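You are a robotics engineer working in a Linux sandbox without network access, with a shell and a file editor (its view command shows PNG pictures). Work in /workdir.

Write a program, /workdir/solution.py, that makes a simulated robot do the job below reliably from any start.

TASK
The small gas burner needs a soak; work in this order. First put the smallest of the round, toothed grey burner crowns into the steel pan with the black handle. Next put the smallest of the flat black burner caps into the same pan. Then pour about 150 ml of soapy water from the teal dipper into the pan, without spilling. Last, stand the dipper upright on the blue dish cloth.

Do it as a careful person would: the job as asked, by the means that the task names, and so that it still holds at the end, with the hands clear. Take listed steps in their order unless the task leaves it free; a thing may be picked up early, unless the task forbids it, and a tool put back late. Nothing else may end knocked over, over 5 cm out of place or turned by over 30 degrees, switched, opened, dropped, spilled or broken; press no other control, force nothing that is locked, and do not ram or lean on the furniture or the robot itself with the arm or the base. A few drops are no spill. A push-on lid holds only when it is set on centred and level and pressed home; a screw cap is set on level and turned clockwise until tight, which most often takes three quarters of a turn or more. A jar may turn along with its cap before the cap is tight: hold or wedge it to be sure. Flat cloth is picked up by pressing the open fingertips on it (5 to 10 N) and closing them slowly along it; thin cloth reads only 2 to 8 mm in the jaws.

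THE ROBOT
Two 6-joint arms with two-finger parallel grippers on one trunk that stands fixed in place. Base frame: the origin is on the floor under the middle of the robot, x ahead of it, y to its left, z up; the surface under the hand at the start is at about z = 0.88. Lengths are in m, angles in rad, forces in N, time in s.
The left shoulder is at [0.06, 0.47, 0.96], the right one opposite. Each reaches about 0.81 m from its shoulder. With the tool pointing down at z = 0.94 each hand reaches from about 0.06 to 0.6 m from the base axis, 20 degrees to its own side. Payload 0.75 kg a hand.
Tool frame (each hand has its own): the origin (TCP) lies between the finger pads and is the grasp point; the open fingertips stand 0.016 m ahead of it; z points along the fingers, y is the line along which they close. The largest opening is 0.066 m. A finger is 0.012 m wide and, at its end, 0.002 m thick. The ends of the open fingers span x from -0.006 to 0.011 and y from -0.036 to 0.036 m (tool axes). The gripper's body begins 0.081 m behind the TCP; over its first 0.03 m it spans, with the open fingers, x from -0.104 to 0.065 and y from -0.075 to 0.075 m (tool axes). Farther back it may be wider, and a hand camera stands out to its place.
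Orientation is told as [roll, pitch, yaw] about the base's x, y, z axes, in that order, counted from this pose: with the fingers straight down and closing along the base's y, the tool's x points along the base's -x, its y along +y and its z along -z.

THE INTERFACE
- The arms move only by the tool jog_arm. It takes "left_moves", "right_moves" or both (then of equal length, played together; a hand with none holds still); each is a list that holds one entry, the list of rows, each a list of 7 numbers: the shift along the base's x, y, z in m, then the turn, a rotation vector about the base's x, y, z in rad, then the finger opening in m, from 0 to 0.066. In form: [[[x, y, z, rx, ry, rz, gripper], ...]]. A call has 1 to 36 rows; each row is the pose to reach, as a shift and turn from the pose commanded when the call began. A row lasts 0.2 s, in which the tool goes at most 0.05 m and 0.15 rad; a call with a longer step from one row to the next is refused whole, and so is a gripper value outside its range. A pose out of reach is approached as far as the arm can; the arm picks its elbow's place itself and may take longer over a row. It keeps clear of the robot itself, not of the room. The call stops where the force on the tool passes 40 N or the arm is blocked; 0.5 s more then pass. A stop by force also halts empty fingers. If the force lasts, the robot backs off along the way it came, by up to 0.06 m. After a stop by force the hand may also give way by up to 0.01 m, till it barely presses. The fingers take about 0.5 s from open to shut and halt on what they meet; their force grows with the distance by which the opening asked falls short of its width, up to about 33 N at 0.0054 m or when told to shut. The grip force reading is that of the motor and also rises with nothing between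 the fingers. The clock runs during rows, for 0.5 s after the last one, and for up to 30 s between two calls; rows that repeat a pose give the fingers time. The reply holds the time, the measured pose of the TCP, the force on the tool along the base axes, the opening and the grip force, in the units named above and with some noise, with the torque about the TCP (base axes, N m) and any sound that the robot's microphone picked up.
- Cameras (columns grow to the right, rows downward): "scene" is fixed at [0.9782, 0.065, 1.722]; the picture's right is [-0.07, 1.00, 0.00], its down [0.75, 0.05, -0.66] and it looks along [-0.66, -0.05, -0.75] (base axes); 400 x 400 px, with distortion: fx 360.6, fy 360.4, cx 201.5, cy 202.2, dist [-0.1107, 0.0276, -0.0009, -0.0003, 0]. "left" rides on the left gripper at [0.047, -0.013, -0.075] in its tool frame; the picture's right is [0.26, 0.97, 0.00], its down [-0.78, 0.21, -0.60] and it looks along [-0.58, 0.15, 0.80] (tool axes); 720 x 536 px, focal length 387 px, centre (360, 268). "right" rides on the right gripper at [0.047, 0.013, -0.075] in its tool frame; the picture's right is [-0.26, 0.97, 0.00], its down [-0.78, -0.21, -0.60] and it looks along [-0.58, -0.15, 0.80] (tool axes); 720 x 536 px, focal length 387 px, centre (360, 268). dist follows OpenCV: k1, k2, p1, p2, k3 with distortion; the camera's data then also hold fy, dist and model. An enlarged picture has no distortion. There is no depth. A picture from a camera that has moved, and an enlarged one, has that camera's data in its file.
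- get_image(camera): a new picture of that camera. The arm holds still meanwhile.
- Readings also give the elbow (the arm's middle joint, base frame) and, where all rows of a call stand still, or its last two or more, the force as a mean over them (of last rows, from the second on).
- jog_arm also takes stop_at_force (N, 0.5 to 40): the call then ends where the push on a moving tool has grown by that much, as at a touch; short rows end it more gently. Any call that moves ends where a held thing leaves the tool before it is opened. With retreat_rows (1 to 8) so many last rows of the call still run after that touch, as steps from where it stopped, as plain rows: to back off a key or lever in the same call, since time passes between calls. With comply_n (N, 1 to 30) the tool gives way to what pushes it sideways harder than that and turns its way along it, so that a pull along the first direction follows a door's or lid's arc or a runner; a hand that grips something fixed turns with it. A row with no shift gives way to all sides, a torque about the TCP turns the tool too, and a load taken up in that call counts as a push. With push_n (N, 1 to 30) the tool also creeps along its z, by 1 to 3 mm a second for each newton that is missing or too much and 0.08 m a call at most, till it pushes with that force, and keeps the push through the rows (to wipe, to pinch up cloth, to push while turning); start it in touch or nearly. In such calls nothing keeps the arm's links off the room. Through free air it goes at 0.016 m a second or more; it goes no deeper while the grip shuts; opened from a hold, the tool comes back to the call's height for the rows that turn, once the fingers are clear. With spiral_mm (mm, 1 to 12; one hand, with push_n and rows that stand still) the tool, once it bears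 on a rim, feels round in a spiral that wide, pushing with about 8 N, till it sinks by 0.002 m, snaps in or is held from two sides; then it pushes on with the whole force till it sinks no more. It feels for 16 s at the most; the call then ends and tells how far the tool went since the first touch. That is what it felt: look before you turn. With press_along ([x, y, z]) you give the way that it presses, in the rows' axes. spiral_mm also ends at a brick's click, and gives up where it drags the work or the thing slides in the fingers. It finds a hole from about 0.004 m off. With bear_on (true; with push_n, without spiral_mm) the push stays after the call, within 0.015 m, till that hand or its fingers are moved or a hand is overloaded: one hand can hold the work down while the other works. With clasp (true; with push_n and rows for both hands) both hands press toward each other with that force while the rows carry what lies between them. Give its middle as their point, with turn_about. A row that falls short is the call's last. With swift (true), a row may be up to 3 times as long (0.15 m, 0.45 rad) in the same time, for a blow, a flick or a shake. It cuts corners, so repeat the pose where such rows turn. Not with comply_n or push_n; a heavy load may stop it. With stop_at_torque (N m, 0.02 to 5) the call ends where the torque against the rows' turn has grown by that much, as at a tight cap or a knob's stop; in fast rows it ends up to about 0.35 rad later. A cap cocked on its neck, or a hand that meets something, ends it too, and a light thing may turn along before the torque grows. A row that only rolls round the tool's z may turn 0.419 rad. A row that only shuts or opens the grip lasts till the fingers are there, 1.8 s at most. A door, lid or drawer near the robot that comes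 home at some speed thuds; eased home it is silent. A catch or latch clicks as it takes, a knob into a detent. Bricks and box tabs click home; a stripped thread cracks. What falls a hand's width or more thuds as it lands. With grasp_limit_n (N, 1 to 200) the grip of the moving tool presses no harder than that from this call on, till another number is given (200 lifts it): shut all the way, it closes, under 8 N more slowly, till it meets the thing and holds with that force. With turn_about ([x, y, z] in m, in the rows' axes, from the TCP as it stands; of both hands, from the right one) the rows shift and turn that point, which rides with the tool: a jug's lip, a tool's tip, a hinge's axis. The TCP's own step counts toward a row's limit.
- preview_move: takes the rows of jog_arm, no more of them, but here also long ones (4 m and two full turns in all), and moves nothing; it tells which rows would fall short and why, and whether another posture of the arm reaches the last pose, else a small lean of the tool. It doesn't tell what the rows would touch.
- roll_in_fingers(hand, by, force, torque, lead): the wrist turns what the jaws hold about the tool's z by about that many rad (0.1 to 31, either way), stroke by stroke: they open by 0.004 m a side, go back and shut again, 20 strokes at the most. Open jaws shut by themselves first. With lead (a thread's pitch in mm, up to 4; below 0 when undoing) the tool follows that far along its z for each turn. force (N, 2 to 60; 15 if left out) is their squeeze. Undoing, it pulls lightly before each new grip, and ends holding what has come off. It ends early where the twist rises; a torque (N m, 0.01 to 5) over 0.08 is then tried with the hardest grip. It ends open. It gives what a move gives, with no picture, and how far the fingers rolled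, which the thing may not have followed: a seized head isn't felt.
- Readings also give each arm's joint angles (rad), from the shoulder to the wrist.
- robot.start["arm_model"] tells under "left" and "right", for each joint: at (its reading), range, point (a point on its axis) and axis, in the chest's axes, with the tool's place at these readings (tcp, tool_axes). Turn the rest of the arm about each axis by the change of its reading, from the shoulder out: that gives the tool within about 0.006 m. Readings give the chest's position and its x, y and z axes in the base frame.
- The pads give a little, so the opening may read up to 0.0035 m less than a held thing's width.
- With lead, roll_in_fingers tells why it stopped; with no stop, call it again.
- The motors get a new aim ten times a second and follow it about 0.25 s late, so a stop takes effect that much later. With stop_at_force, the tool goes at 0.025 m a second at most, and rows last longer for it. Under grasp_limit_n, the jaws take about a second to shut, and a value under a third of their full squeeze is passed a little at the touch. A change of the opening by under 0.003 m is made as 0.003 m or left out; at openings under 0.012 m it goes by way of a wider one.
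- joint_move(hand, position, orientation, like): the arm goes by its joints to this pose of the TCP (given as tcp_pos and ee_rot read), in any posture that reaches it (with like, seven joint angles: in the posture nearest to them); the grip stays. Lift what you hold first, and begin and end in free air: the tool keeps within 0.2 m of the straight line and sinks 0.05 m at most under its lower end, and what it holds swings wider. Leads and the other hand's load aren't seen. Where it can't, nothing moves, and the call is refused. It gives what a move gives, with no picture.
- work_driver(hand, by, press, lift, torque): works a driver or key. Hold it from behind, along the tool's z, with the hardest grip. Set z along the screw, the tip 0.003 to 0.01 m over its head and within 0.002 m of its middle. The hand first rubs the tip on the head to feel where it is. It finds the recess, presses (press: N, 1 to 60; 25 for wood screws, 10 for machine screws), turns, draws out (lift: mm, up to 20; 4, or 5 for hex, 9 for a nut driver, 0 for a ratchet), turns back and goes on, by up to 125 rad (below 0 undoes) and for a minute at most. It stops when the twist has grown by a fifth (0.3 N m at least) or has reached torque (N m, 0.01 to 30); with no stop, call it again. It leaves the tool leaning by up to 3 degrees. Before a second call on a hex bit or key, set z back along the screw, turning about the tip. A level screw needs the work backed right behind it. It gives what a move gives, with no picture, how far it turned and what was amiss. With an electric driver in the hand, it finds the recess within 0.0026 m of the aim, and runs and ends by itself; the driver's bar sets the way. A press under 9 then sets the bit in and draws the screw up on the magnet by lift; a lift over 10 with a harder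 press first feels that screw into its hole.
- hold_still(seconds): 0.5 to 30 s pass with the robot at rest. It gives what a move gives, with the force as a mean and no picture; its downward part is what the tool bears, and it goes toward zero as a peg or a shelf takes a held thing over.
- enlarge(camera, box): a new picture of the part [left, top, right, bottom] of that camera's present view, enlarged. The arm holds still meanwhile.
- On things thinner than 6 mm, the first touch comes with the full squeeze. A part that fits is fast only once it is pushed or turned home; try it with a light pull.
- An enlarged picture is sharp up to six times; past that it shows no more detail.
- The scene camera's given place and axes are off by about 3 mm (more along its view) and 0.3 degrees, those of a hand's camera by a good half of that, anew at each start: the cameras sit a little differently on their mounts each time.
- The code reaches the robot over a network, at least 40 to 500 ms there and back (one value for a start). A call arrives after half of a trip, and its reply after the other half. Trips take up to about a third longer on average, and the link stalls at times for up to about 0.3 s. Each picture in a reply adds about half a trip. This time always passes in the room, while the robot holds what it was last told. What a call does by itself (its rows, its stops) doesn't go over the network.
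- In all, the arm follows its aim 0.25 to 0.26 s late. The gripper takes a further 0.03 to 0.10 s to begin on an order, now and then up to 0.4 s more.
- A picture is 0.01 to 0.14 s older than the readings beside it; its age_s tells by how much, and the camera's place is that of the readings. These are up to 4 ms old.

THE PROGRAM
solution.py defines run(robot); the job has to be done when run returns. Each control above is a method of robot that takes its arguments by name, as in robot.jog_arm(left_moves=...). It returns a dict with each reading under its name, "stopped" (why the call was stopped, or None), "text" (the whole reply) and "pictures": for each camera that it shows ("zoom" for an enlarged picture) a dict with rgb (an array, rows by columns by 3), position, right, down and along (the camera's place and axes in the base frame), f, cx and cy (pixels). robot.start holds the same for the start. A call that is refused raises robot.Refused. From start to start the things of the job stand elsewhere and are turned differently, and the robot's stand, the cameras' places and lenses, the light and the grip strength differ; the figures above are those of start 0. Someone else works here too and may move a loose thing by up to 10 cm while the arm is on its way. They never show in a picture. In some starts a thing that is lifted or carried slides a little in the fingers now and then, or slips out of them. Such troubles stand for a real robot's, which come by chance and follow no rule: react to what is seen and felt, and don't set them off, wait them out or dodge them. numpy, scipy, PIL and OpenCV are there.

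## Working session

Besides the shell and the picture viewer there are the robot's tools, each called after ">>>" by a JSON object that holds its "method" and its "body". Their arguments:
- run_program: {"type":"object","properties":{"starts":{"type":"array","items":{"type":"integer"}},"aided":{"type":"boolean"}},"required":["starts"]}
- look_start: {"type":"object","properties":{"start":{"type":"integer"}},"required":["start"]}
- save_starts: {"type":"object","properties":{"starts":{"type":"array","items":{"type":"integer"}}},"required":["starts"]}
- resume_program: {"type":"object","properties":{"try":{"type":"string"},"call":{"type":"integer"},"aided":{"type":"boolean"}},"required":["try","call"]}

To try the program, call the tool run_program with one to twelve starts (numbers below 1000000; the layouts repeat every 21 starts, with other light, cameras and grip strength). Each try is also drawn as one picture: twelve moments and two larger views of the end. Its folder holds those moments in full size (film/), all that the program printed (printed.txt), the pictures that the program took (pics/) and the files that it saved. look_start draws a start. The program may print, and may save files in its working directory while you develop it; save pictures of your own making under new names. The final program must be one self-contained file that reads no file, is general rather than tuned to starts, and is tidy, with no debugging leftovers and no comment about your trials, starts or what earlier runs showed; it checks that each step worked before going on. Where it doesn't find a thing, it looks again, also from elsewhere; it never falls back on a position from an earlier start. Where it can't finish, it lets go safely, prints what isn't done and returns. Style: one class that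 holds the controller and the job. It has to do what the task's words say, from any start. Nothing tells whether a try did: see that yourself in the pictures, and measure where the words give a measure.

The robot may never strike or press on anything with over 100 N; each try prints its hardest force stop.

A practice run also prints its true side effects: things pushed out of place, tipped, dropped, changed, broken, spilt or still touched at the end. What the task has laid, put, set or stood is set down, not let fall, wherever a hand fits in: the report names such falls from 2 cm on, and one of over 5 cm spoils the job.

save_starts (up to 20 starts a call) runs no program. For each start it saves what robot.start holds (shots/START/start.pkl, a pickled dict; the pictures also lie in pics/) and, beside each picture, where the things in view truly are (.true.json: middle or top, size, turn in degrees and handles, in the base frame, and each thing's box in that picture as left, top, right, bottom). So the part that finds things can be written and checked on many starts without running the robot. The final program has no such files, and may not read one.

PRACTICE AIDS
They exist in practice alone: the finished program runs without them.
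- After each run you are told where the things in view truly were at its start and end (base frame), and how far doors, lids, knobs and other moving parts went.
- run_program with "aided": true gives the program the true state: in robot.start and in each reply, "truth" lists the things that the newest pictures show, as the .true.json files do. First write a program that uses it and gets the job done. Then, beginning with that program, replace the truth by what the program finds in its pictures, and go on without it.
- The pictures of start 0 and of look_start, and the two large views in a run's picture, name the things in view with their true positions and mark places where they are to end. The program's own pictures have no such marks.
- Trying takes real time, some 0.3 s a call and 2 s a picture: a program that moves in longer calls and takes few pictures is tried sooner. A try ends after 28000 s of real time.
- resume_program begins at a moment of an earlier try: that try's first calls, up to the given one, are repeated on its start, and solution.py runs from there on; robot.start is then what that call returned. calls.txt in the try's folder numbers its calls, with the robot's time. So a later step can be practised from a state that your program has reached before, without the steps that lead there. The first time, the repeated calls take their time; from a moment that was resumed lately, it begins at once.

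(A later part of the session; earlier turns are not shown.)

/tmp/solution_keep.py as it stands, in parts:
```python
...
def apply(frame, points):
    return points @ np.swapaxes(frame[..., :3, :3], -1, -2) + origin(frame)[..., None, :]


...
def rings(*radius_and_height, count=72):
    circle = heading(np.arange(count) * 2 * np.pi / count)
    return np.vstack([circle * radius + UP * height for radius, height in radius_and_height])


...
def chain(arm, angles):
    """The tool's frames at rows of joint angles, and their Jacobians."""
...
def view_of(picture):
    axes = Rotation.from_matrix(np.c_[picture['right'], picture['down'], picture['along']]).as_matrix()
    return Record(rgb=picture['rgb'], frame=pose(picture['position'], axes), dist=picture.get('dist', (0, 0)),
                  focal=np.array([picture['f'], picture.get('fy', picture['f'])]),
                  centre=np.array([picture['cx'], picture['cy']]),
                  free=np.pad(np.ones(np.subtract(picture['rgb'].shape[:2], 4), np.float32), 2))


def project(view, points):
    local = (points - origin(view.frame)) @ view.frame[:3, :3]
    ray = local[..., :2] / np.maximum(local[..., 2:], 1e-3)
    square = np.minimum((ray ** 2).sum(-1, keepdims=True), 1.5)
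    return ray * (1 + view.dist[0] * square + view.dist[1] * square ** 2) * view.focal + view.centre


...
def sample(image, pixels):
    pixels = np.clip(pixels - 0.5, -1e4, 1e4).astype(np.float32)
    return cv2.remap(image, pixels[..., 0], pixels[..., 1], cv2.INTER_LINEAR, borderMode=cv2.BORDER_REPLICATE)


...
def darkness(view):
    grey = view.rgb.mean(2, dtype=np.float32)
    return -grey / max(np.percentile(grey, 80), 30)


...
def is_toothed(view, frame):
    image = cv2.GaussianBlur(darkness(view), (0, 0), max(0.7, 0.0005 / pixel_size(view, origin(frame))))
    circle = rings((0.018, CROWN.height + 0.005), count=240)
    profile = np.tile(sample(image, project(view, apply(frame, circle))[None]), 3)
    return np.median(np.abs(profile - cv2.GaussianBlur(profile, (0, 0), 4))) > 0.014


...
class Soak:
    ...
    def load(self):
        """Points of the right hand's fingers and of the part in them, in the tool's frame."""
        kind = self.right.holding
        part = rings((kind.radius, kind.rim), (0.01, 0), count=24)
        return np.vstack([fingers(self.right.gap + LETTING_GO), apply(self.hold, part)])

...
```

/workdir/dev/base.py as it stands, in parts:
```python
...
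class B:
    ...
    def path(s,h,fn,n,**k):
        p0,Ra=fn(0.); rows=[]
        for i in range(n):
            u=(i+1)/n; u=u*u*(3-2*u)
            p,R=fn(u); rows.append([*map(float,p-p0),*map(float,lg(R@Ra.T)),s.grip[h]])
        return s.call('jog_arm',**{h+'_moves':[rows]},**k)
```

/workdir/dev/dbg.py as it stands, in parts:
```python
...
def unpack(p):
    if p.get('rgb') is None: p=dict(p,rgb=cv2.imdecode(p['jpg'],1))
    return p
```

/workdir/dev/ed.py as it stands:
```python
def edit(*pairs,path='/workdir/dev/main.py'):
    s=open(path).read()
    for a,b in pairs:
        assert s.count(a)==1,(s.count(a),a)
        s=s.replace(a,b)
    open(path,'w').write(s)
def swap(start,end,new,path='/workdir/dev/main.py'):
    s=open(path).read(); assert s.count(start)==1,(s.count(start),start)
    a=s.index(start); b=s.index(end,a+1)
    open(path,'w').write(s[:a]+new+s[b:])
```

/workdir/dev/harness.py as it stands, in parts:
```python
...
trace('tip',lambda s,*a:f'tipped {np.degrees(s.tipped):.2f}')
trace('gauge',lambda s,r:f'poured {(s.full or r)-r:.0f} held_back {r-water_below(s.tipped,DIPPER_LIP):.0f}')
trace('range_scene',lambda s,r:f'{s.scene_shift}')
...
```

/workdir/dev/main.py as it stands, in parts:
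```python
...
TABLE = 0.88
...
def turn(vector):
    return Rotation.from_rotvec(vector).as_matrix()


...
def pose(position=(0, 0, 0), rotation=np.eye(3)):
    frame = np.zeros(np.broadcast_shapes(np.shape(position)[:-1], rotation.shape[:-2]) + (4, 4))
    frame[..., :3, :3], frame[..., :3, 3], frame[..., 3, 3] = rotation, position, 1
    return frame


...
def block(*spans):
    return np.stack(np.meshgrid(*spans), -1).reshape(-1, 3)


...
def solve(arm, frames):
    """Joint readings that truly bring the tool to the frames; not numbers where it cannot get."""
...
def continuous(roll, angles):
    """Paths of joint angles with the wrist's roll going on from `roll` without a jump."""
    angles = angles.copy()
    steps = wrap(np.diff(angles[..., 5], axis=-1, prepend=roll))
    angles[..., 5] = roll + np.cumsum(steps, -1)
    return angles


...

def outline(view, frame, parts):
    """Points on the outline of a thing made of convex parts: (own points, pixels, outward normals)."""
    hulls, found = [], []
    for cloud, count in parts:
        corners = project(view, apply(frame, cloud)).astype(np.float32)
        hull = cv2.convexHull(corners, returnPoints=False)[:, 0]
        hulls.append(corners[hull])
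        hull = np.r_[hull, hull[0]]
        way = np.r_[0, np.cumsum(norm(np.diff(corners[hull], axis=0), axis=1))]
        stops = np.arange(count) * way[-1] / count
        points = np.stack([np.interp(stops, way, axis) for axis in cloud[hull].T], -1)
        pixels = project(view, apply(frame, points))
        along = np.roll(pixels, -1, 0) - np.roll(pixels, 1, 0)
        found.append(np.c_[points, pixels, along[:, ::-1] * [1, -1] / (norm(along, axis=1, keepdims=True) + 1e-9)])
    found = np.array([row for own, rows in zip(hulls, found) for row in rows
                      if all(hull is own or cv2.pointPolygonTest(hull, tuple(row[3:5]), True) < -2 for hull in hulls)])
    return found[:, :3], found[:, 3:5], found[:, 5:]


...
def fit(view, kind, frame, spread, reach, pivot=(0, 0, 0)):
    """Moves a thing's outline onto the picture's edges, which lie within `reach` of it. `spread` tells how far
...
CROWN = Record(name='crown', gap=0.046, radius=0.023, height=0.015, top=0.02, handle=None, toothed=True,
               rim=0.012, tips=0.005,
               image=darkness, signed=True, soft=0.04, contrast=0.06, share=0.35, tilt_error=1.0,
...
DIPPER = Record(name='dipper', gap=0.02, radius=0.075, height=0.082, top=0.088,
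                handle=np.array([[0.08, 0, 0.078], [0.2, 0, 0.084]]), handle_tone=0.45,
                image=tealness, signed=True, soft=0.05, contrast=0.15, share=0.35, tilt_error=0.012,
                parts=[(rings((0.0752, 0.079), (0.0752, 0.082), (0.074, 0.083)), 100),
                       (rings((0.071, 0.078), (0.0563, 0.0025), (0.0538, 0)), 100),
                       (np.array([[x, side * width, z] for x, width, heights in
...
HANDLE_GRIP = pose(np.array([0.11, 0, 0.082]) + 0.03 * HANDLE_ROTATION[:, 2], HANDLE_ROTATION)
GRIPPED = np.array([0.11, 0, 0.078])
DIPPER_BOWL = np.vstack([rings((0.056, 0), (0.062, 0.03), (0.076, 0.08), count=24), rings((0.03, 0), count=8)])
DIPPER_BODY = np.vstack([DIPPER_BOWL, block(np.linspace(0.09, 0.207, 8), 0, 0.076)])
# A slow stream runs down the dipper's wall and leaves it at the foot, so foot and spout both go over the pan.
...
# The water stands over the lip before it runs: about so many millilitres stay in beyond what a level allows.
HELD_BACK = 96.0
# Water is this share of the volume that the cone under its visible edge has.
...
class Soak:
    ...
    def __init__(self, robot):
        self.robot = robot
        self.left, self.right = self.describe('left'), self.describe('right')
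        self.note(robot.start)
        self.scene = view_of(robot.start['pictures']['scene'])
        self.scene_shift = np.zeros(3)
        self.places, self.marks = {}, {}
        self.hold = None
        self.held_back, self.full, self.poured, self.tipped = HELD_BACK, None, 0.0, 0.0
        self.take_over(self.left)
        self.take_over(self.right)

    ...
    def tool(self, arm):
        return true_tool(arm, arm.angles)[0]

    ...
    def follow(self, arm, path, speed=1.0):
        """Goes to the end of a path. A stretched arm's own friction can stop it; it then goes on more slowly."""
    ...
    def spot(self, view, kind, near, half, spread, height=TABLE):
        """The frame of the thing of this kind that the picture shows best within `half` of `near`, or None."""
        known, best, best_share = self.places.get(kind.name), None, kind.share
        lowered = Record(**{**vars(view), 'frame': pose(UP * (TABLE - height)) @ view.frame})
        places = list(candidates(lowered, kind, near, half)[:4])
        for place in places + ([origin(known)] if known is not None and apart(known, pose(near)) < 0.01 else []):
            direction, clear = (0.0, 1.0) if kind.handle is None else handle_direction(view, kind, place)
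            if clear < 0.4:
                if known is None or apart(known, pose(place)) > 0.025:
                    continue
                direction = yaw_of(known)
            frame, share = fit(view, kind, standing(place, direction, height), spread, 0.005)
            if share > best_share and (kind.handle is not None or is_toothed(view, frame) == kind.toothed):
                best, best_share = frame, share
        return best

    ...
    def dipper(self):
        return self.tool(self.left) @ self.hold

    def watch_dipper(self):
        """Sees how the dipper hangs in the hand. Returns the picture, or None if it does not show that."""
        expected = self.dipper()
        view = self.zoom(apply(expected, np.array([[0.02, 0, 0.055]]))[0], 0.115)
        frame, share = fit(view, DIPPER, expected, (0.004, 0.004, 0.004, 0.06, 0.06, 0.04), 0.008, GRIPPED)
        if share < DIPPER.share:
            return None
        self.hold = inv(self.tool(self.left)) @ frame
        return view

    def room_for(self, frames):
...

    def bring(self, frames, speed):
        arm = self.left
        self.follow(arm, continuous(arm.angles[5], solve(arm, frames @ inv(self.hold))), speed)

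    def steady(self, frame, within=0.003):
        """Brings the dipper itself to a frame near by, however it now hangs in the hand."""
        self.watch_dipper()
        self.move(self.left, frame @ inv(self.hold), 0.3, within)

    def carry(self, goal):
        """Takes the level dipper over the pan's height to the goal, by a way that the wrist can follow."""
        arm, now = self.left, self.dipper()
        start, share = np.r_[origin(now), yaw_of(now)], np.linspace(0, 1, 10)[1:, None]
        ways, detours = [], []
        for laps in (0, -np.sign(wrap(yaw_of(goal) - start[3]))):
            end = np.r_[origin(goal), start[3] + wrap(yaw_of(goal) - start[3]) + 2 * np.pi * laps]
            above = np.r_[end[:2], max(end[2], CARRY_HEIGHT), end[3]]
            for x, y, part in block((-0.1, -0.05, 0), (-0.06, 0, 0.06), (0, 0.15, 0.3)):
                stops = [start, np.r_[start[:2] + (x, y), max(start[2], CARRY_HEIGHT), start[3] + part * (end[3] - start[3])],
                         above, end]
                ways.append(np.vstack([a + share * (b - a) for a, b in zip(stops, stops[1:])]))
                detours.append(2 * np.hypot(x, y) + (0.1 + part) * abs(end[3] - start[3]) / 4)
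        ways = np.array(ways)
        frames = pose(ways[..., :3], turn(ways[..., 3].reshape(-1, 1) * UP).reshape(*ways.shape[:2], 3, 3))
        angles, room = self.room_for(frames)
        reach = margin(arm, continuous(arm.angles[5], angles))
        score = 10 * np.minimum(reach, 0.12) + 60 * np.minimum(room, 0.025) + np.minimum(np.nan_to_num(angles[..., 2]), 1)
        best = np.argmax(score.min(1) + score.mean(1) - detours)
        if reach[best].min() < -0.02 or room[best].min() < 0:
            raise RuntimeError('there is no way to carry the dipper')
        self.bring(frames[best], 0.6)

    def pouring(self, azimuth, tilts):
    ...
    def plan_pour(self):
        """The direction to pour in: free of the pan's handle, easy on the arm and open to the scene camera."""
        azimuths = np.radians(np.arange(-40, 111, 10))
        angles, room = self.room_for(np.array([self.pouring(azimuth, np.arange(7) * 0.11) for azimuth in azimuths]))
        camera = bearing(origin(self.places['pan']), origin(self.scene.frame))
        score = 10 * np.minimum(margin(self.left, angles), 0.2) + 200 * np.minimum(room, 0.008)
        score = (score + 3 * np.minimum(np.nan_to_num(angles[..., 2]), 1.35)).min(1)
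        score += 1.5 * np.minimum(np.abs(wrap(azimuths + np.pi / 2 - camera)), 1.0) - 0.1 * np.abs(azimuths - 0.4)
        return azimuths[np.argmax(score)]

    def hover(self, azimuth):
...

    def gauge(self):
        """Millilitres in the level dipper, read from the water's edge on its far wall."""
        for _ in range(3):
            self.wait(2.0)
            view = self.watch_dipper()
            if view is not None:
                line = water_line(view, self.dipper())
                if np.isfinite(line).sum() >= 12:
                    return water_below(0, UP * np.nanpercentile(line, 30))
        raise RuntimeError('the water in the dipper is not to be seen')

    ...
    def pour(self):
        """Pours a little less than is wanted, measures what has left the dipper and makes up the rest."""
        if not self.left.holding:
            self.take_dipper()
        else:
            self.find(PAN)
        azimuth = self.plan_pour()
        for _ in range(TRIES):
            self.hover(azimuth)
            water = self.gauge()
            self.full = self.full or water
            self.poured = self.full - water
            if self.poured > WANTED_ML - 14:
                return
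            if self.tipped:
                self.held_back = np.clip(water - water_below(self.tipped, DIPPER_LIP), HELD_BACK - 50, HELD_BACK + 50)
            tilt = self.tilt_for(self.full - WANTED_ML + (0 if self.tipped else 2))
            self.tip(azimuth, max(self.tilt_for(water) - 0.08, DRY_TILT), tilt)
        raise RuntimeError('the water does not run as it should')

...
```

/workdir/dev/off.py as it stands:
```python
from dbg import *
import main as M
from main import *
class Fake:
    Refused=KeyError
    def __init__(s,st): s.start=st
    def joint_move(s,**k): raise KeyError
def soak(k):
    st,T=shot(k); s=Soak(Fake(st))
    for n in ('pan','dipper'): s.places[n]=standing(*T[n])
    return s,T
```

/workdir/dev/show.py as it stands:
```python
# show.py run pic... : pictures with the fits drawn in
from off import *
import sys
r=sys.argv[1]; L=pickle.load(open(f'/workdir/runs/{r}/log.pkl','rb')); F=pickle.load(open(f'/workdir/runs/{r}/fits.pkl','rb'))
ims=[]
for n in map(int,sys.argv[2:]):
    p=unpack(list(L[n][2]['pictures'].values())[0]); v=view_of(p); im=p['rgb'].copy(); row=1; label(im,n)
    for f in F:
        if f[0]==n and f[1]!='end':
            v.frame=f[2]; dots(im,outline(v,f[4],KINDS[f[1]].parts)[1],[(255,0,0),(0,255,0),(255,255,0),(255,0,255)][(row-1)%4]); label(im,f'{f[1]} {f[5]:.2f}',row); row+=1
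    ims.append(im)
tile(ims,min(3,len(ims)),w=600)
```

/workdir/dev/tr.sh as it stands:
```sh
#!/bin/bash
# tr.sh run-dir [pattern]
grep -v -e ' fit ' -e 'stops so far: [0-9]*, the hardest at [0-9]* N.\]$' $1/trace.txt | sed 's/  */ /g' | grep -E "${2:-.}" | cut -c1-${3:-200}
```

```bash
cd /workdir/dev; ./tr.sh ../runs/024_start51 '.' 170 | sed -n '/pick(cap)/,/set_in_pan(cap)/p'; python - <<'E'
import json
for s in (0,5):
    T=json.load(open(f'/workdir/shots/{s}/pics/000_scene.true.json'))['things']
    for t in T: print(s,t['name'],[round(x,3) for x in t.get('centre',t.get('top',[]))],t.get('size'))
E
cat > t42.py <<'E'
from off import *
import sys,glob
s,_=soak(0)
for d in sorted(glob.glob('/workdir/runs/024*')):
    J=pickle.load(open(d+'/jogs.pkl','rb'))
    for j in J:
        if j[1]=='right' and j[2]:
            z=chain(s.right,j[6])[0][:,2,3]-.88
            if z.max()>.075: print(d[-7:],j[0],j[2],' '.join(f'{x*1e3:.0f}' for x in z))
E
python t42.py
```

```text
 [53-61 t118] pick(cap) !! the cap is not where it was
[53-61 t118] put_in_pan(cap) !! the cap is not where it was
 [62-62 t121 c0.0] move(right, <[ 0.4664 -0.2231 1.0495] y120 l14.7>, 0.5) -> None miss [-0.1 -0.4 -0.4] [-0.2 -0.1 -0.6] F [-14.6, -6.0, -7.8] m 0.39
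 [63-63 t127 c0.0] travel(right, <[ 0.26 -0.4702 1.13 ] y180 l0.0>) -> None miss [-0.6 0.8 1.9] [-0.1 0.1 -0. ] F [9.1, 1.9, 5.5] m 0.24
[62-63 t127 c0.0] draw_back() -> None 
 [64-64 t128 c0.0] grip(right, 0.066) -> None gap 0.0659 F [8.3, 2.0, 4.6] z 1.1319
 [65-65 t128 c0.1] look_for(pan, [ 0.4491 -0.0567 0.88 ], 0.02) -> True err [8.6 3.6 0. ] yaw -3.0
 [65-65 t128 c0.1] find(pan) -> None 
 [66-66 t128 c0.1] look_for(cap, [ 0.4991 -0.1664 0.8795], 0.02) -> False err [ 9.1 2.6 -0.5] yaw 0.0
 [68-68 t128 c0.1] look_for(cap, [ 0.6986 -0.1309 0.883 ], 0.0265) -> False err [ 9.1 2.6 -0.5] yaw 0.0
 [69-69 t128 c0.1] look_for(cap, [ 0.4346 -0.1429 0.883 ], 0.0265) -> False err [ 9.1 2.6 -0.5] yaw 0.0
 [70-70 t128 c0.2] look_for(cap, [ 0.6766 -0.2129 0.883 ], 0.0265) -> False err [ 9.1 2.6 -0.5] yaw 0.0
 [71-71 t128 c0.2] look_for(cap, [ 0.6806 -0.3109 0.883 ], 0.0265) -> False err [ 9.1 2.6 -0.5] yaw 0.0
 [72-72 t128 c0.1] look_for(cap, [ 0.5206 -0.1209 0.883 ], 0.0265) -> False err [ 9.1 2.6 -0.5] yaw 0.0
 [73-73 t128 c0.2] look_for(cap, [ 0.6566 -0.2769 0.883 ], 0.0265) -> False err [ 9.1 2.6 -0.5] yaw 0.0
 [74-74 t128 c0.1] look_for(cap, [ 0.5026 -0.1649 0.883 ], 0.0265) -> False err [ 9.1 2.6 -0.5] yaw 0.0
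 [75-75 t128 c0.1] look_for(cap, [ 0.6666 -0.1209 0.883 ], 0.0265) -> False err [ 9.1 2.6 -0.5] yaw 0.0
 [77-77 t128 c0.1] look_for(cap, [ 0.6986 -0.1329 0.883 ], 0.0265) -> False err [ 9.1 2.6 -0.5] yaw 0.0
 [78-78 t128 c0.1] look_for(cap, [ 0.4346 -0.1429 0.883 ], 0.0265) -> False err [ 9.1 2.6 -0.5] yaw 0.0
 [79-79 t128 c0.2] look_for(cap, [ 0.6766 -0.2129 0.883 ], 0.0265) -> False err [ 9.1 2.6 -0.5] yaw 0.0
 [80-80 t128 c0.2] look_for(cap, [ 0.6806 -0.3109 0.883 ], 0.0265) -> False err [ 9.1 2.6 -0.5] yaw 0.0
 [81-81 t128 c0.1] look_for(cap, [ 0.5206 -0.1209 0.883 ], 0.0265) -> False err [ 9.1 2.6 -0.5] yaw 0.0
 [82-82 t128 c0.2] look_for(cap, [ 0.6566 -0.2789 0.883 ], 0.0265) -> False err [ 9.1 2.6 -0.5] yaw 0.0
 [83-83 t128 c0.2] look_for(cap, [ 0.5026 -0.1649 0.883 ], 0.0265) -> False err [ 9.1 2.6 -0.5] yaw 0.0
 [84-84 t128 c0.1] look_for(cap, [ 0.6666 -0.1209 0.883 ], 0.0265) -> False err [ 9.1 2.6 -0.5] yaw 0.0
 [85-85 t137 c0.0] travel(right, <[ 0.393 -0.2883 1.0841] y-151 l11.5>) -> None miss [ 1.1 -0.3 -1.2] [-0.2 0. 0.1] F [-9.2, -6.3, -6.7] m 0.66
 [86-86 t137 c0.2] sight(right, cap, [ 0.4812 -0.2401 0.88 ], 0.15) -> True err [8.1 3.9 0.4] yaw -0.0 dq [ 0. 0.2 -0.1 -0.1 -1.3 0.1] T [ 4.9 1.6 -1.5] m [-0.5 -1.6 0.6]
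 [66-86 t137 c2.6] find(cap) -> None 
 [87-86 t137 c0.1] plan_pinch(cap) -> <[ 0.001 -0.0017 0.013 ] y120 l14.3> 
 [87-87 t145 c0.0] travel(right, <[ 0.4991 -0.1669 1.0034] y120 l14.3>) -> None miss [ 0.5 -0. -0.1] [0.3 0.3 0. ] F [25.9, 13.9, 6.4] m 0.39
 [88-88 t146 c0.0] move(right, <[ 0.4991 -0.1669 1.0034] y120 l14.3>, 0.5, 0.003) -> None miss [ 0.9 -1.6 -0.7] [-0.2 -0.1 -0.1] F [24.9, 13.6, 6.2] m 0.40
 [89-89 t146 c0.4] sight(right, cap) -> True err [ 9.5 3.3 -0.9] yaw -0.1 dq [ 0. 0.1 -0. -0.1 -1.2 0.3] T [ 5.6 2. -2. ] m [-0.6 -1.6 0.7]
 [90-90 t149 c0.0] move(right, <[ 0.5005 -0.1675 0.9521] y120 l14.3>, 0.5, 0.003) -> None miss [-0.8 0.6 1.7] [ 0.1 -0.3 0.2] F [2.1, 1.6, 5.0] m 0.50
 [91-91 t149 c0.2] sight(right, cap) -> True err [ 9.2 3.2 -0.6] yaw -0.1 dq [ 0. -0. 0. -0.1 -1.1 0.3] T [ 6. 2.3 -2.3] m [-0.6 -1.6 0.7]
 [92-92 t151 c0.0] move(right, <[ 0.5002 -0.1676 0.9124] y120 l14.3>, 0.5, 0.003) -> None miss [ 0.2 -0.5 0. ] [ 0.1 -0.3 0.3] F [3.3, 1.9, 4.9] m 0.48
 [93-93 t151 c0.3] sight(right, cap) -> True err [ 9. 3.6 -0.5] yaw -0.0 dq [ 0. -0.1 0.1 -0. -1.1 0.3] T [ 6.6 2.5 -2.4] m [-0.6 -1.7 0.8]
 [94-96 t156 c0.0] move(right, <[ 0.5 -0.1672 0.9085] y120 l14.3>, 0.3, 0.0012) -> None miss [-1.2 -1.3 0. ] [-0.1 0.4 -0.3] F [12.3, 6.7, -1.8] m 0.47
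 [97-97 t158 c0.0] move(right, <[ 0.5 -0.1672 0.8925] y120 l14.3>, 0.3) -> None miss [ 2.6 -0.1 2.6] [ 0.1 -0.5 -0. ] F [0.5, -0.3, 6.0] m 0.46
 [98-98 t160 c0.0] grip(right, 0) -> None gap 0.0525 F [1.6, 0.4, 7.0] z 0.8952
 [99-99 t161] follow at [ 0.5023 -0.1677 0.9174] miss [-0.2 -0.7 -2.8] q3 1.08 gap 0.0525
 [99-99 t161 c0.0] move(right, <[ 0.5025 -0.1669 0.9202] y120 l14.3>, 0.6) -> None miss [-0.2 -0.7 -2.8] [-0.2 0. -0.3] F [0.4, 0.1, -8.1] m 0.48
 [64-99 t161 c3.7] pick(cap) -> None 
 [100-99 t161 c0.8] plan_setting(cap) -> <[ 0.4479 -0.0308 0.9218] y92 l17.2> 
 [100-99 t161 c0.1] low_way(<[ 0.4485 -0.0504 0.9518] y92 l17.2>) -> . low 22 of 51
 [100-100 t165] follow at [ 0.5016 -0.1679 0.9362] miss [-0.6 -0.1 0.3] q3 1.03 gap 0.0525
 [101-101 t165 c0.2] look_for(pan, [ 0.4486 -0.0564 0.88 ], 0.12) -> True err [8.7 3.8 0. ] yaw -1.5
 [101-101 t165 c0.2] check_place(pan, 0.006) -> None 
 [102-102 t169] follow at [ 0.4492 -0.0503 0.953 ] miss [0.7 0.1 1.2] q3 1.00 gap 0.0525
 [103-103 t171] follow at [ 0.4477 -0.0305 0.9431] miss [-0.2 0.3 1.3] q3 0.93 gap 0.0525
 [103-103 t171 c0.0] move(right, <[ 0.4479 -0.0308 0.9418] y92 l17.2>, 0.5, 0.002) -> None miss [-0.2 0.3 1.3] [ 0.3 -0.2 -0. ] F [-16.4, -17.0, -4.8] m 0.44
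 [104-104 t173] follow at [ 0.4477 -0.0302 0.922 ] miss [-0.2 0.6 0.2] q3 0.97 gap 0.0525
 [104-104 t173 c0.0] move(right, <[ 0.4479 -0.0308 0.9218] y92 l17.2>, 0.3, 0.003) -> None miss [-0.2 0.6 0.2] [-0.1 -0.1 -0. ] F [2.6, 1.6, 6.0] m 0.42
 [105-105 t175 c0.0] grip(right, 0.0585) -> None gap 0.0586 F [-1.0, -1.4, -0.3] z 0.9214
 [106-106 t179 c0.0] move(right, <[ 0.4273 -0.0526 1.0218] y92 l17.2>, 0.4) -> None miss [-0.8 -0.1 -1.1] [-0. 0.4 -0. ] F [-0.3, 1.5, -7.1] m 0.54
 [100-106 t179 c1.1] set_in_pan(cap) -> None 
0 small burner crown [0.314, -0.317, 0.89] [0.047, 0.047, 0.02]
0 milk pan [0.342, -0.009, 0.929] [0.288, 0.145, 0.098]
0 small burner cap [0.344, -0.175, 0.882] [0.054, 0.054, 0.005]
0 water dipper [0.38, 0.265, 0.925] [0.282, 0.162, 0.091]
0 dish cloth [0.628, 0.113, 0.881] None
5 small burner crown [0.282, -0.1, 0.89] [0.047, 0.047, 0.02]
5 milk pan [0.515, -0.063, 0.929] [0.288, 0.145, 0.098]
5 small burner cap [0.402, -0.304, 0.882] [0.054, 0.054, 0.005]
5 water dipper [0.316, 0.274, 0.925] [0.282, 0.162, 0.091]
5 dish cloth [0.628, 0.113, 0.881] None
start40 43 crown 62 70 84 102 116 126 125 124 118 104 89 76 67 64
start40 75 cap 61 71 86 105 116 118 123 122 118 106 94 84 80
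start40 76 cap 82 77 72 70
start48 62 crown 55 63 77 94 109 118 116 115 112 98 86 73 64 61
start51 43 crown 56 65 79 95 111 121 121 120 115 100 87 74 65 62
start51 102 cap 60 63 69 87 106 112 111 115 115 108 96 85 76 73
start52 45 crown 50 60 74 92 105 119 120 120 114 104 89 74 64 61
start52 77 cap 62 68 80 96 110 115 115 114 109 108 99 85 76 73
start55 53 crown 52 61 74 92 107 116 116 116 109 94 82 69 60 57
start55 86 cap 64 72 85 101 113 117 115 114 113 112 99 85 75 72
```

View /workdir/start0/pics/000_scene.png

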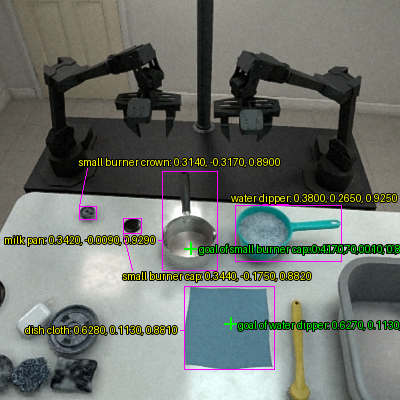

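```bash
cd /workdir/dev; ./tr.sh ../runs/024_start57 'look_for\(crown.*True|sight.*True' 150 | tail -8; grep -n 'fit crown' ../runs/024_start57/trace.txt | awk '{print $NF, $0}' | sed 's/  */ /g' | sort -rn | head -24 | cut -c1-110
```

```text
 [147-147 t270 c0.4] sight(right, pan) -> True err [-4.4 -0.7 0.3] yaw 0.1 dq [-0.4 0.5 -0.4 0.8 0.9 -1. ] T [-0.6 -2.8 0.8] m [-1.3 0.2 0. ]
 [150-150 t277 c0.4] sight(right, pan) -> True err [ 0.1 1.4 -0.6] yaw -2.6 dq [-0.4 0.5 -0.4 0.9 0.9 -1.1] T [-0.5 -3.1 0.7] m [-1.4 0.3 -0. ]
 [154-154 t289 c0.4] sight(right, pan) -> True err [-4.1 0.4 0.6] yaw -3.3 dq [-0.4 0.5 -0.4 0.9 0.9 -1.2] T [-0.4 -3. 0.8] m [-1.4 0.3 -0. ]
 [196-196 t353 c0.5] sight(right, pan) -> True err [-3.4 -0.2 0.2] yaw -1.2 dq [-0.4 0.5 -0.4 0.9 0.8 -1.3] T [-0.5 -3. 0.9] m [-1.4 0.3 -0. ]
 [199-199 t360 c0.4] sight(right, pan) -> True err [-0.1 1. -0.4] yaw -2.1 dq [-0.4 0.5 -0.4 0.9 0.8 -1.3] T [-0.4 -3.2 0.9] m [-1.5 0.3 -0. ]
 [203-203 t372 c0.4] sight(right, pan) -> True err [-3. 0.9 0.6] yaw -3.4 dq [-0.4 0.5 -0.4 0.9 0.8 -1.4] T [-0.4 -3.2 0.9] m [-1.5 0.3 -0.1]
 [224-224 t383 c0.2] look_for(crown, [ 0.671 -0.155 0.895], 0.023) -> True err [452.7 59.3 880. ] yaw -0.2
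 [227-227 t392 c0.1] look_for(crown, [ 0.6737 -0.1507 0.88 ], 0.02) -> True err [451. 59.9 880. ] yaw 0.1
1.00 432: . fit crown pic 182 <[ 0.3917 -0.2004 0.8948] y0 l0.9> share 1.00
1.00 420: . fit crown pic 178 <[ 0.3777 -0.1945 0.8936] y-0 l1.3> share 1.00
1.00 298: . fit crown pic 129 <[ 0.3778 -0.1952 0.8935] y-0 l1.2> share 1.00
1.00 175: . fit crown pic 80 <[ 0.3768 -0.1945 0.8933] y-0 l1.3> share 1.00
0.98 310: . fit crown pic 133 <[ 0.3921 -0.2012 0.8945] y-0 l1.1> share 0.98
0.97 187: . fit crown pic 84 <[ 0.3919 -0.201 0.8946] y0 l1.1> share 0.97
0.95 72: . fit crown pic 33 <[ 0.3062 -0.1012 0.8801] y-0 l0.4> share 0.95
0.95 68: . fit crown pic 33 <[ 0.3062 -0.1012 0.8801] y-0 l0.4> share 0.95
0.95 65: . fit crown pic 30 <[ 0.3083 -0.1 0.8814] y-0 l0.4> share 0.95
0.95 61: . fit crown pic 30 <[ 0.3083 -0.1 0.8814] y-0 l0.4> share 0.95
0.93 79: . fit crown pic 35 <[ 0.3065 -0.102 0.881 ] y-0 l0.4> share 0.93
0.93 75: . fit crown pic 35 <[ 0.3065 -0.102 0.881 ] y-0 l0.4> share 0.93
0.93 327: . fit crown pic 139 <[ 0.3939 -0.2032 0.8805] y0 l0.8> share 0.93
0.90 204: . fit crown pic 90 <[ 0.3925 -0.2045 0.8814] y0 l0.9> share 0.90
0.89 448: . fit crown pic 188 <[ 0.3945 -0.2033 0.8811] y0 l0.7> share 0.89
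0.83 438: . fit crown pic 184 <[ 0.3826 -0.2051 0.8836] y0 l1.6> share 0.83
0.83 316: . fit crown pic 135 <[ 0.3831 -0.2048 0.8842] y0 l1.5> share 0.83
0.83 193: . fit crown pic 86 <[ 0.3827 -0.2062 0.8838] y0 l1.7> share 0.83
0.68 154: . fit crown pic 71 <[ 0.4045 -0.1791 0.88 ] y0 l0.0> share 0.68
0.67 277: . fit crown pic 120 <[ 0.4045 -0.1791 0.88 ] y-0 l0.0> share 0.67
0.65 522: . fit crown pic 218 <[ 0.4046 -0.1791 0.88 ] y-0 l0.0> share 0.65
0.65 401: . fit crown pic 169 <[ 0.4046 -0.1792 0.88 ] y-0 l0.0> share 0.65
0.65 382: . fit crown pic 160 <[ 0.4045 -0.1791 0.88 ] y-0 l0.0> share 0.65
0.65 135: . fit crown pic 62 <[ 0.4046 -0.1791 0.88 ] y0 l0.0> share 0.65
```

```bash
cd /workdir/dev; grep -n 'pic 22[47]' ../runs/024_start57/trace.txt | sed 's/  */ /g' | cut -c1-110;  python show.py 024_start57 224 227 218
```

```text
536: . fit crown pic 224 <[ 0.6737 -0.1507 0.88 ] y-0 l0.0> share 0.37
537: . fit crown pic 224 <[ 0.6658 -0.1724 0.88 ] y0 l0.0> share 0.33
549: . fit crown pic 227 <[ 0.672 -0.1501 0.88 ] y0 l0.0> share 0.37
550: . fit crown pic 227 <[ 0.6734 -0.1507 0.88 ] y-0 l0.0> share 0.33
```

View /tmp/m.png

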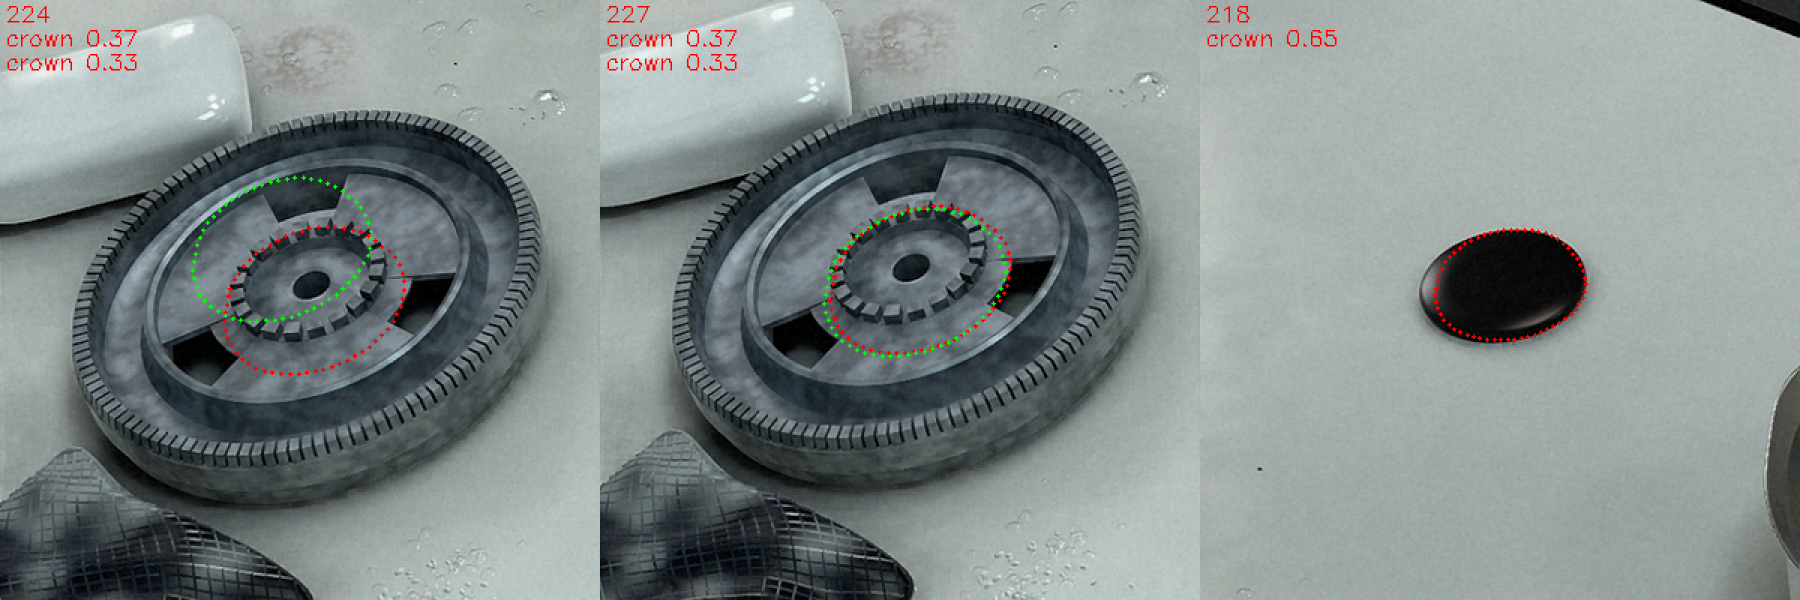

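```bash
cd /workdir/dev; cat > t43.py <<'E'
from off import *
import sys,glob,os
res={'T':[], 'F':[]}
for d in sorted(sum([glob.glob(f'/workdir/runs/{p}*') for p in sys.argv[1:]],[])):
    if not os.path.exists(d+'/fits.pkl'): continue
    L=pickle.load(open(d+'/log.pkl','rb')); F=pickle.load(open(d+'/fits.pkl','rb'))
    for f in F:
        if f[1]!='crown' or f[5]<.25: continue
        o=L[f[0]][2]; T={t['name']:t for t in o.get('truth',[])}
        cam,p=list(o['pictures'].items())[0]
        v=view_of(unpack(p)); v.frame=f[2]
        if not is_toothed(v,f[4]): continue
        c=T.get('small burner crown'); 
        if abs(f[3][2,3]-.884)<1e-4: continue
        true=c is not None and norm(np.array(c['centre'][:2])-f[4][:2,3])<.018
        px=project(v,apply(f[4],rings((0.042,0))))[None]; fr=sample(v.free,px)[0]>.99
        ring=-sample(darkness(v),px)[0][fr]
        disc=-sample(darkness(v),project(v,apply(f[4],rings((0.01,.015),(0.02,.015))))[None])[0]
        res['T' if true else 'F'].append((np.percentile(ring,70),np.percentile(ring,70)/np.median(disc),f[5],cam,d[-11:],f[0],f[4][:2,3].round(2).tolist()))
for k,v in res.items():
    print(k,len(v))
    for key in (0,1,2):
        print('  key',key,[(round(float(x[key]),2),x[3],x[4],x[5])+((x[6],) if k=='F' else ()) for x in sorted(v,key=lambda x:x[key]*(1 if k=='T' else -1))[:5]])
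E
python t43.py 015 017 02
```

```text
T 310
  key 0 [(0.85, 'zoom', '020_start50', 25), (0.85, 'zoom', '020_start50', 25), (0.85, 'zoom', '021_start50', 25), (0.85, 'zoom', '021_start50', 25), (0.86, 'zoom', '024_start55', 27)]
  key 1 [(1.88, 'right', '015_start45', 37), (1.88, 'zoom', '022_start48', 13), (1.88, 'zoom', '017_start48', 13), (1.88, 'zoom', '024_start48', 45), (1.89, 'right', '015_start45', 41)]
  key 2 [(0.33, 'zoom', '017_start37', 12), (0.4, 'zoom', '017_start37', 21), (0.44, 'right', '024_start55', 32), (0.52, 'zoom', '015_start45', 12), (0.52, 'zoom', '021_start55', 24)]
F 21
  key 0 [(1.03, 'zoom', '024_start57', 216, [0.37, 0.3]), (1.03, 'zoom', '024_start57', 118, [0.38, 0.3]), (1.03, 'zoom', '024_start57', 176, [0.38, 0.3]), (0.7, 'zoom', '024_start57', 167, [0.67, -0.15]), (0.7, 'zoom', '024_start57', 68, [0.67, -0.15])]
  key 1 [(1.68, 'zoom', '024_start57', 216, [0.37, 0.3]), (1.67, 'zoom', '024_start57', 118, [0.38, 0.3]), (1.66, 'zoom', '024_start57', 176, [0.38, 0.3]), (1.21, 'zoom', '024_start57', 68, [0.67, -0.17]), (1.2, 'zoom', '024_start57', 167, [0.67, -0.17])]
  key 2 [(0.37, 'zoom', '024_start57', 224, [0.67, -0.15]), (0.37, 'zoom', '024_start57', 227, [0.67, -0.15]), (0.35, 'zoom', '024_start57', 167, [0.67, -0.15]), (0.33, 'zoom', '024_start57', 68, [0.67, -0.15]), (0.33, 'zoom', '024_start57', 77, [0.67, -0.15])]
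```

```bash
cd /workdir/dev; cp main.py main_v4.py; cat > fix12.py <<'E'
from ed import *
edit(
("rim=0.012, tips=0.005,","rim=0.012, tips=0.001,"),
("HELD_BACK = 96.0","HELD_BACK = 106.0"),
("""def outline(view, frame, parts):""",
'''def stands_free(view, frame):
    """Whether bright bare table shows round a dark part, as it does not round the big crown's inner ring."""
    around, part = (-sample(darkness(view), project(view, apply(frame, rings(ring)))[None])
                    for ring in ((0.042, 0), (0.015, 0.01)))
    return np.percentile(around, 70) > 1.5 * np.median(part)


def outline(view, frame, parts):'''),
("""            if share > best_share and (kind.handle is not None or is_toothed(view, frame) == kind.toothed):
                best, best_share = frame, share
""","""            if kind.handle is None and (is_toothed(view, frame) != kind.toothed
                                        or height == TABLE and not stands_free(view, frame)):
                continue
            if share > best_share:
                best, best_share = frame, share
"""),
("GRIPPED = np.array([0.11, 0, 0.078])\n","GRIPPED = np.array([0.11, 0, 0.078])\nBEARING = np.array([0.185, 0, 0.084])\n"),
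("""        frame, share = fit(view, DIPPER, expected, (0.004, 0.004, 0.004, 0.06, 0.06, 0.04), 0.008, GRIPPED)
        if share < DIPPER.share:
            return None
        self.hold = inv(self.tool(self.left)) @ frame
        return view
""","""        for slip in sorted(block(0, np.arange(-1, 5) * -0.1, (-0.08, 0, 0.08)), key=norm):
            guess = expected @ pose(BEARING, turn(slip)) @ pose(-BEARING)
            frame, share = fit(view, DIPPER, guess, (0.004, 0.004, 0.004, 0.06, 0.06, 0.04), 0.008, GRIPPED)
            if share > 0.28:
                self.hold = inv(self.tool(self.left)) @ frame
                return view
        return None
"""),
('''    def bring(self, frames, speed):
        arm = self.left
        self.follow(arm, continuous(arm.angles[5], solve(arm, frames @ inv(self.hold))), speed)
''','''    def bring(self, frames, speed):
        """Takes the dipper through the frames, and rights it if the fingers tell that it has slid meanwhile."""
        arm, gap = self.left, self.left.gap
        self.follow(arm, continuous(arm.angles[5], solve(arm, frames @ inv(self.hold))), speed)
        if abs(arm.gap - gap) > 0.0015:
            self.steady(frames[-1])
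'''),
("""        self.bring(frames[best], 0.6)
""","""        for leg in np.split(frames[best], [9, 14, 18]):
            if norm(leg[-1] - self.dipper()) > 0.01:
                self.bring(leg, 0.6)
"""),
("""        return azimuths[np.argmax(score)]
""","""        for blind in self.blind:
            score -= np.abs(azimuths - blind) < 0.3
        return azimuths[np.argmax(score)]
"""),
("""    def gauge(self):""","""    def gauge(self, azimuth):"""),
("""        raise RuntimeError('the water in the dipper is not to be seen')""",
"""        self.blind.append(azimuth)
        raise RuntimeError('the water in the dipper is not to be seen')"""),
("water = self.gauge()","water = self.gauge(azimuth)"),
("""        self.hold = None
""","""        self.hold, self.blind = None, []
"""),
)
E
python fix12.py; sed -i "s/trace('gauge',lambda s,r:/trace('gauge',lambda s,r,*a:/" harness.py; cat main.py harness.py > ../solution.py; python -c "import main"
```

```text
(no output)
```

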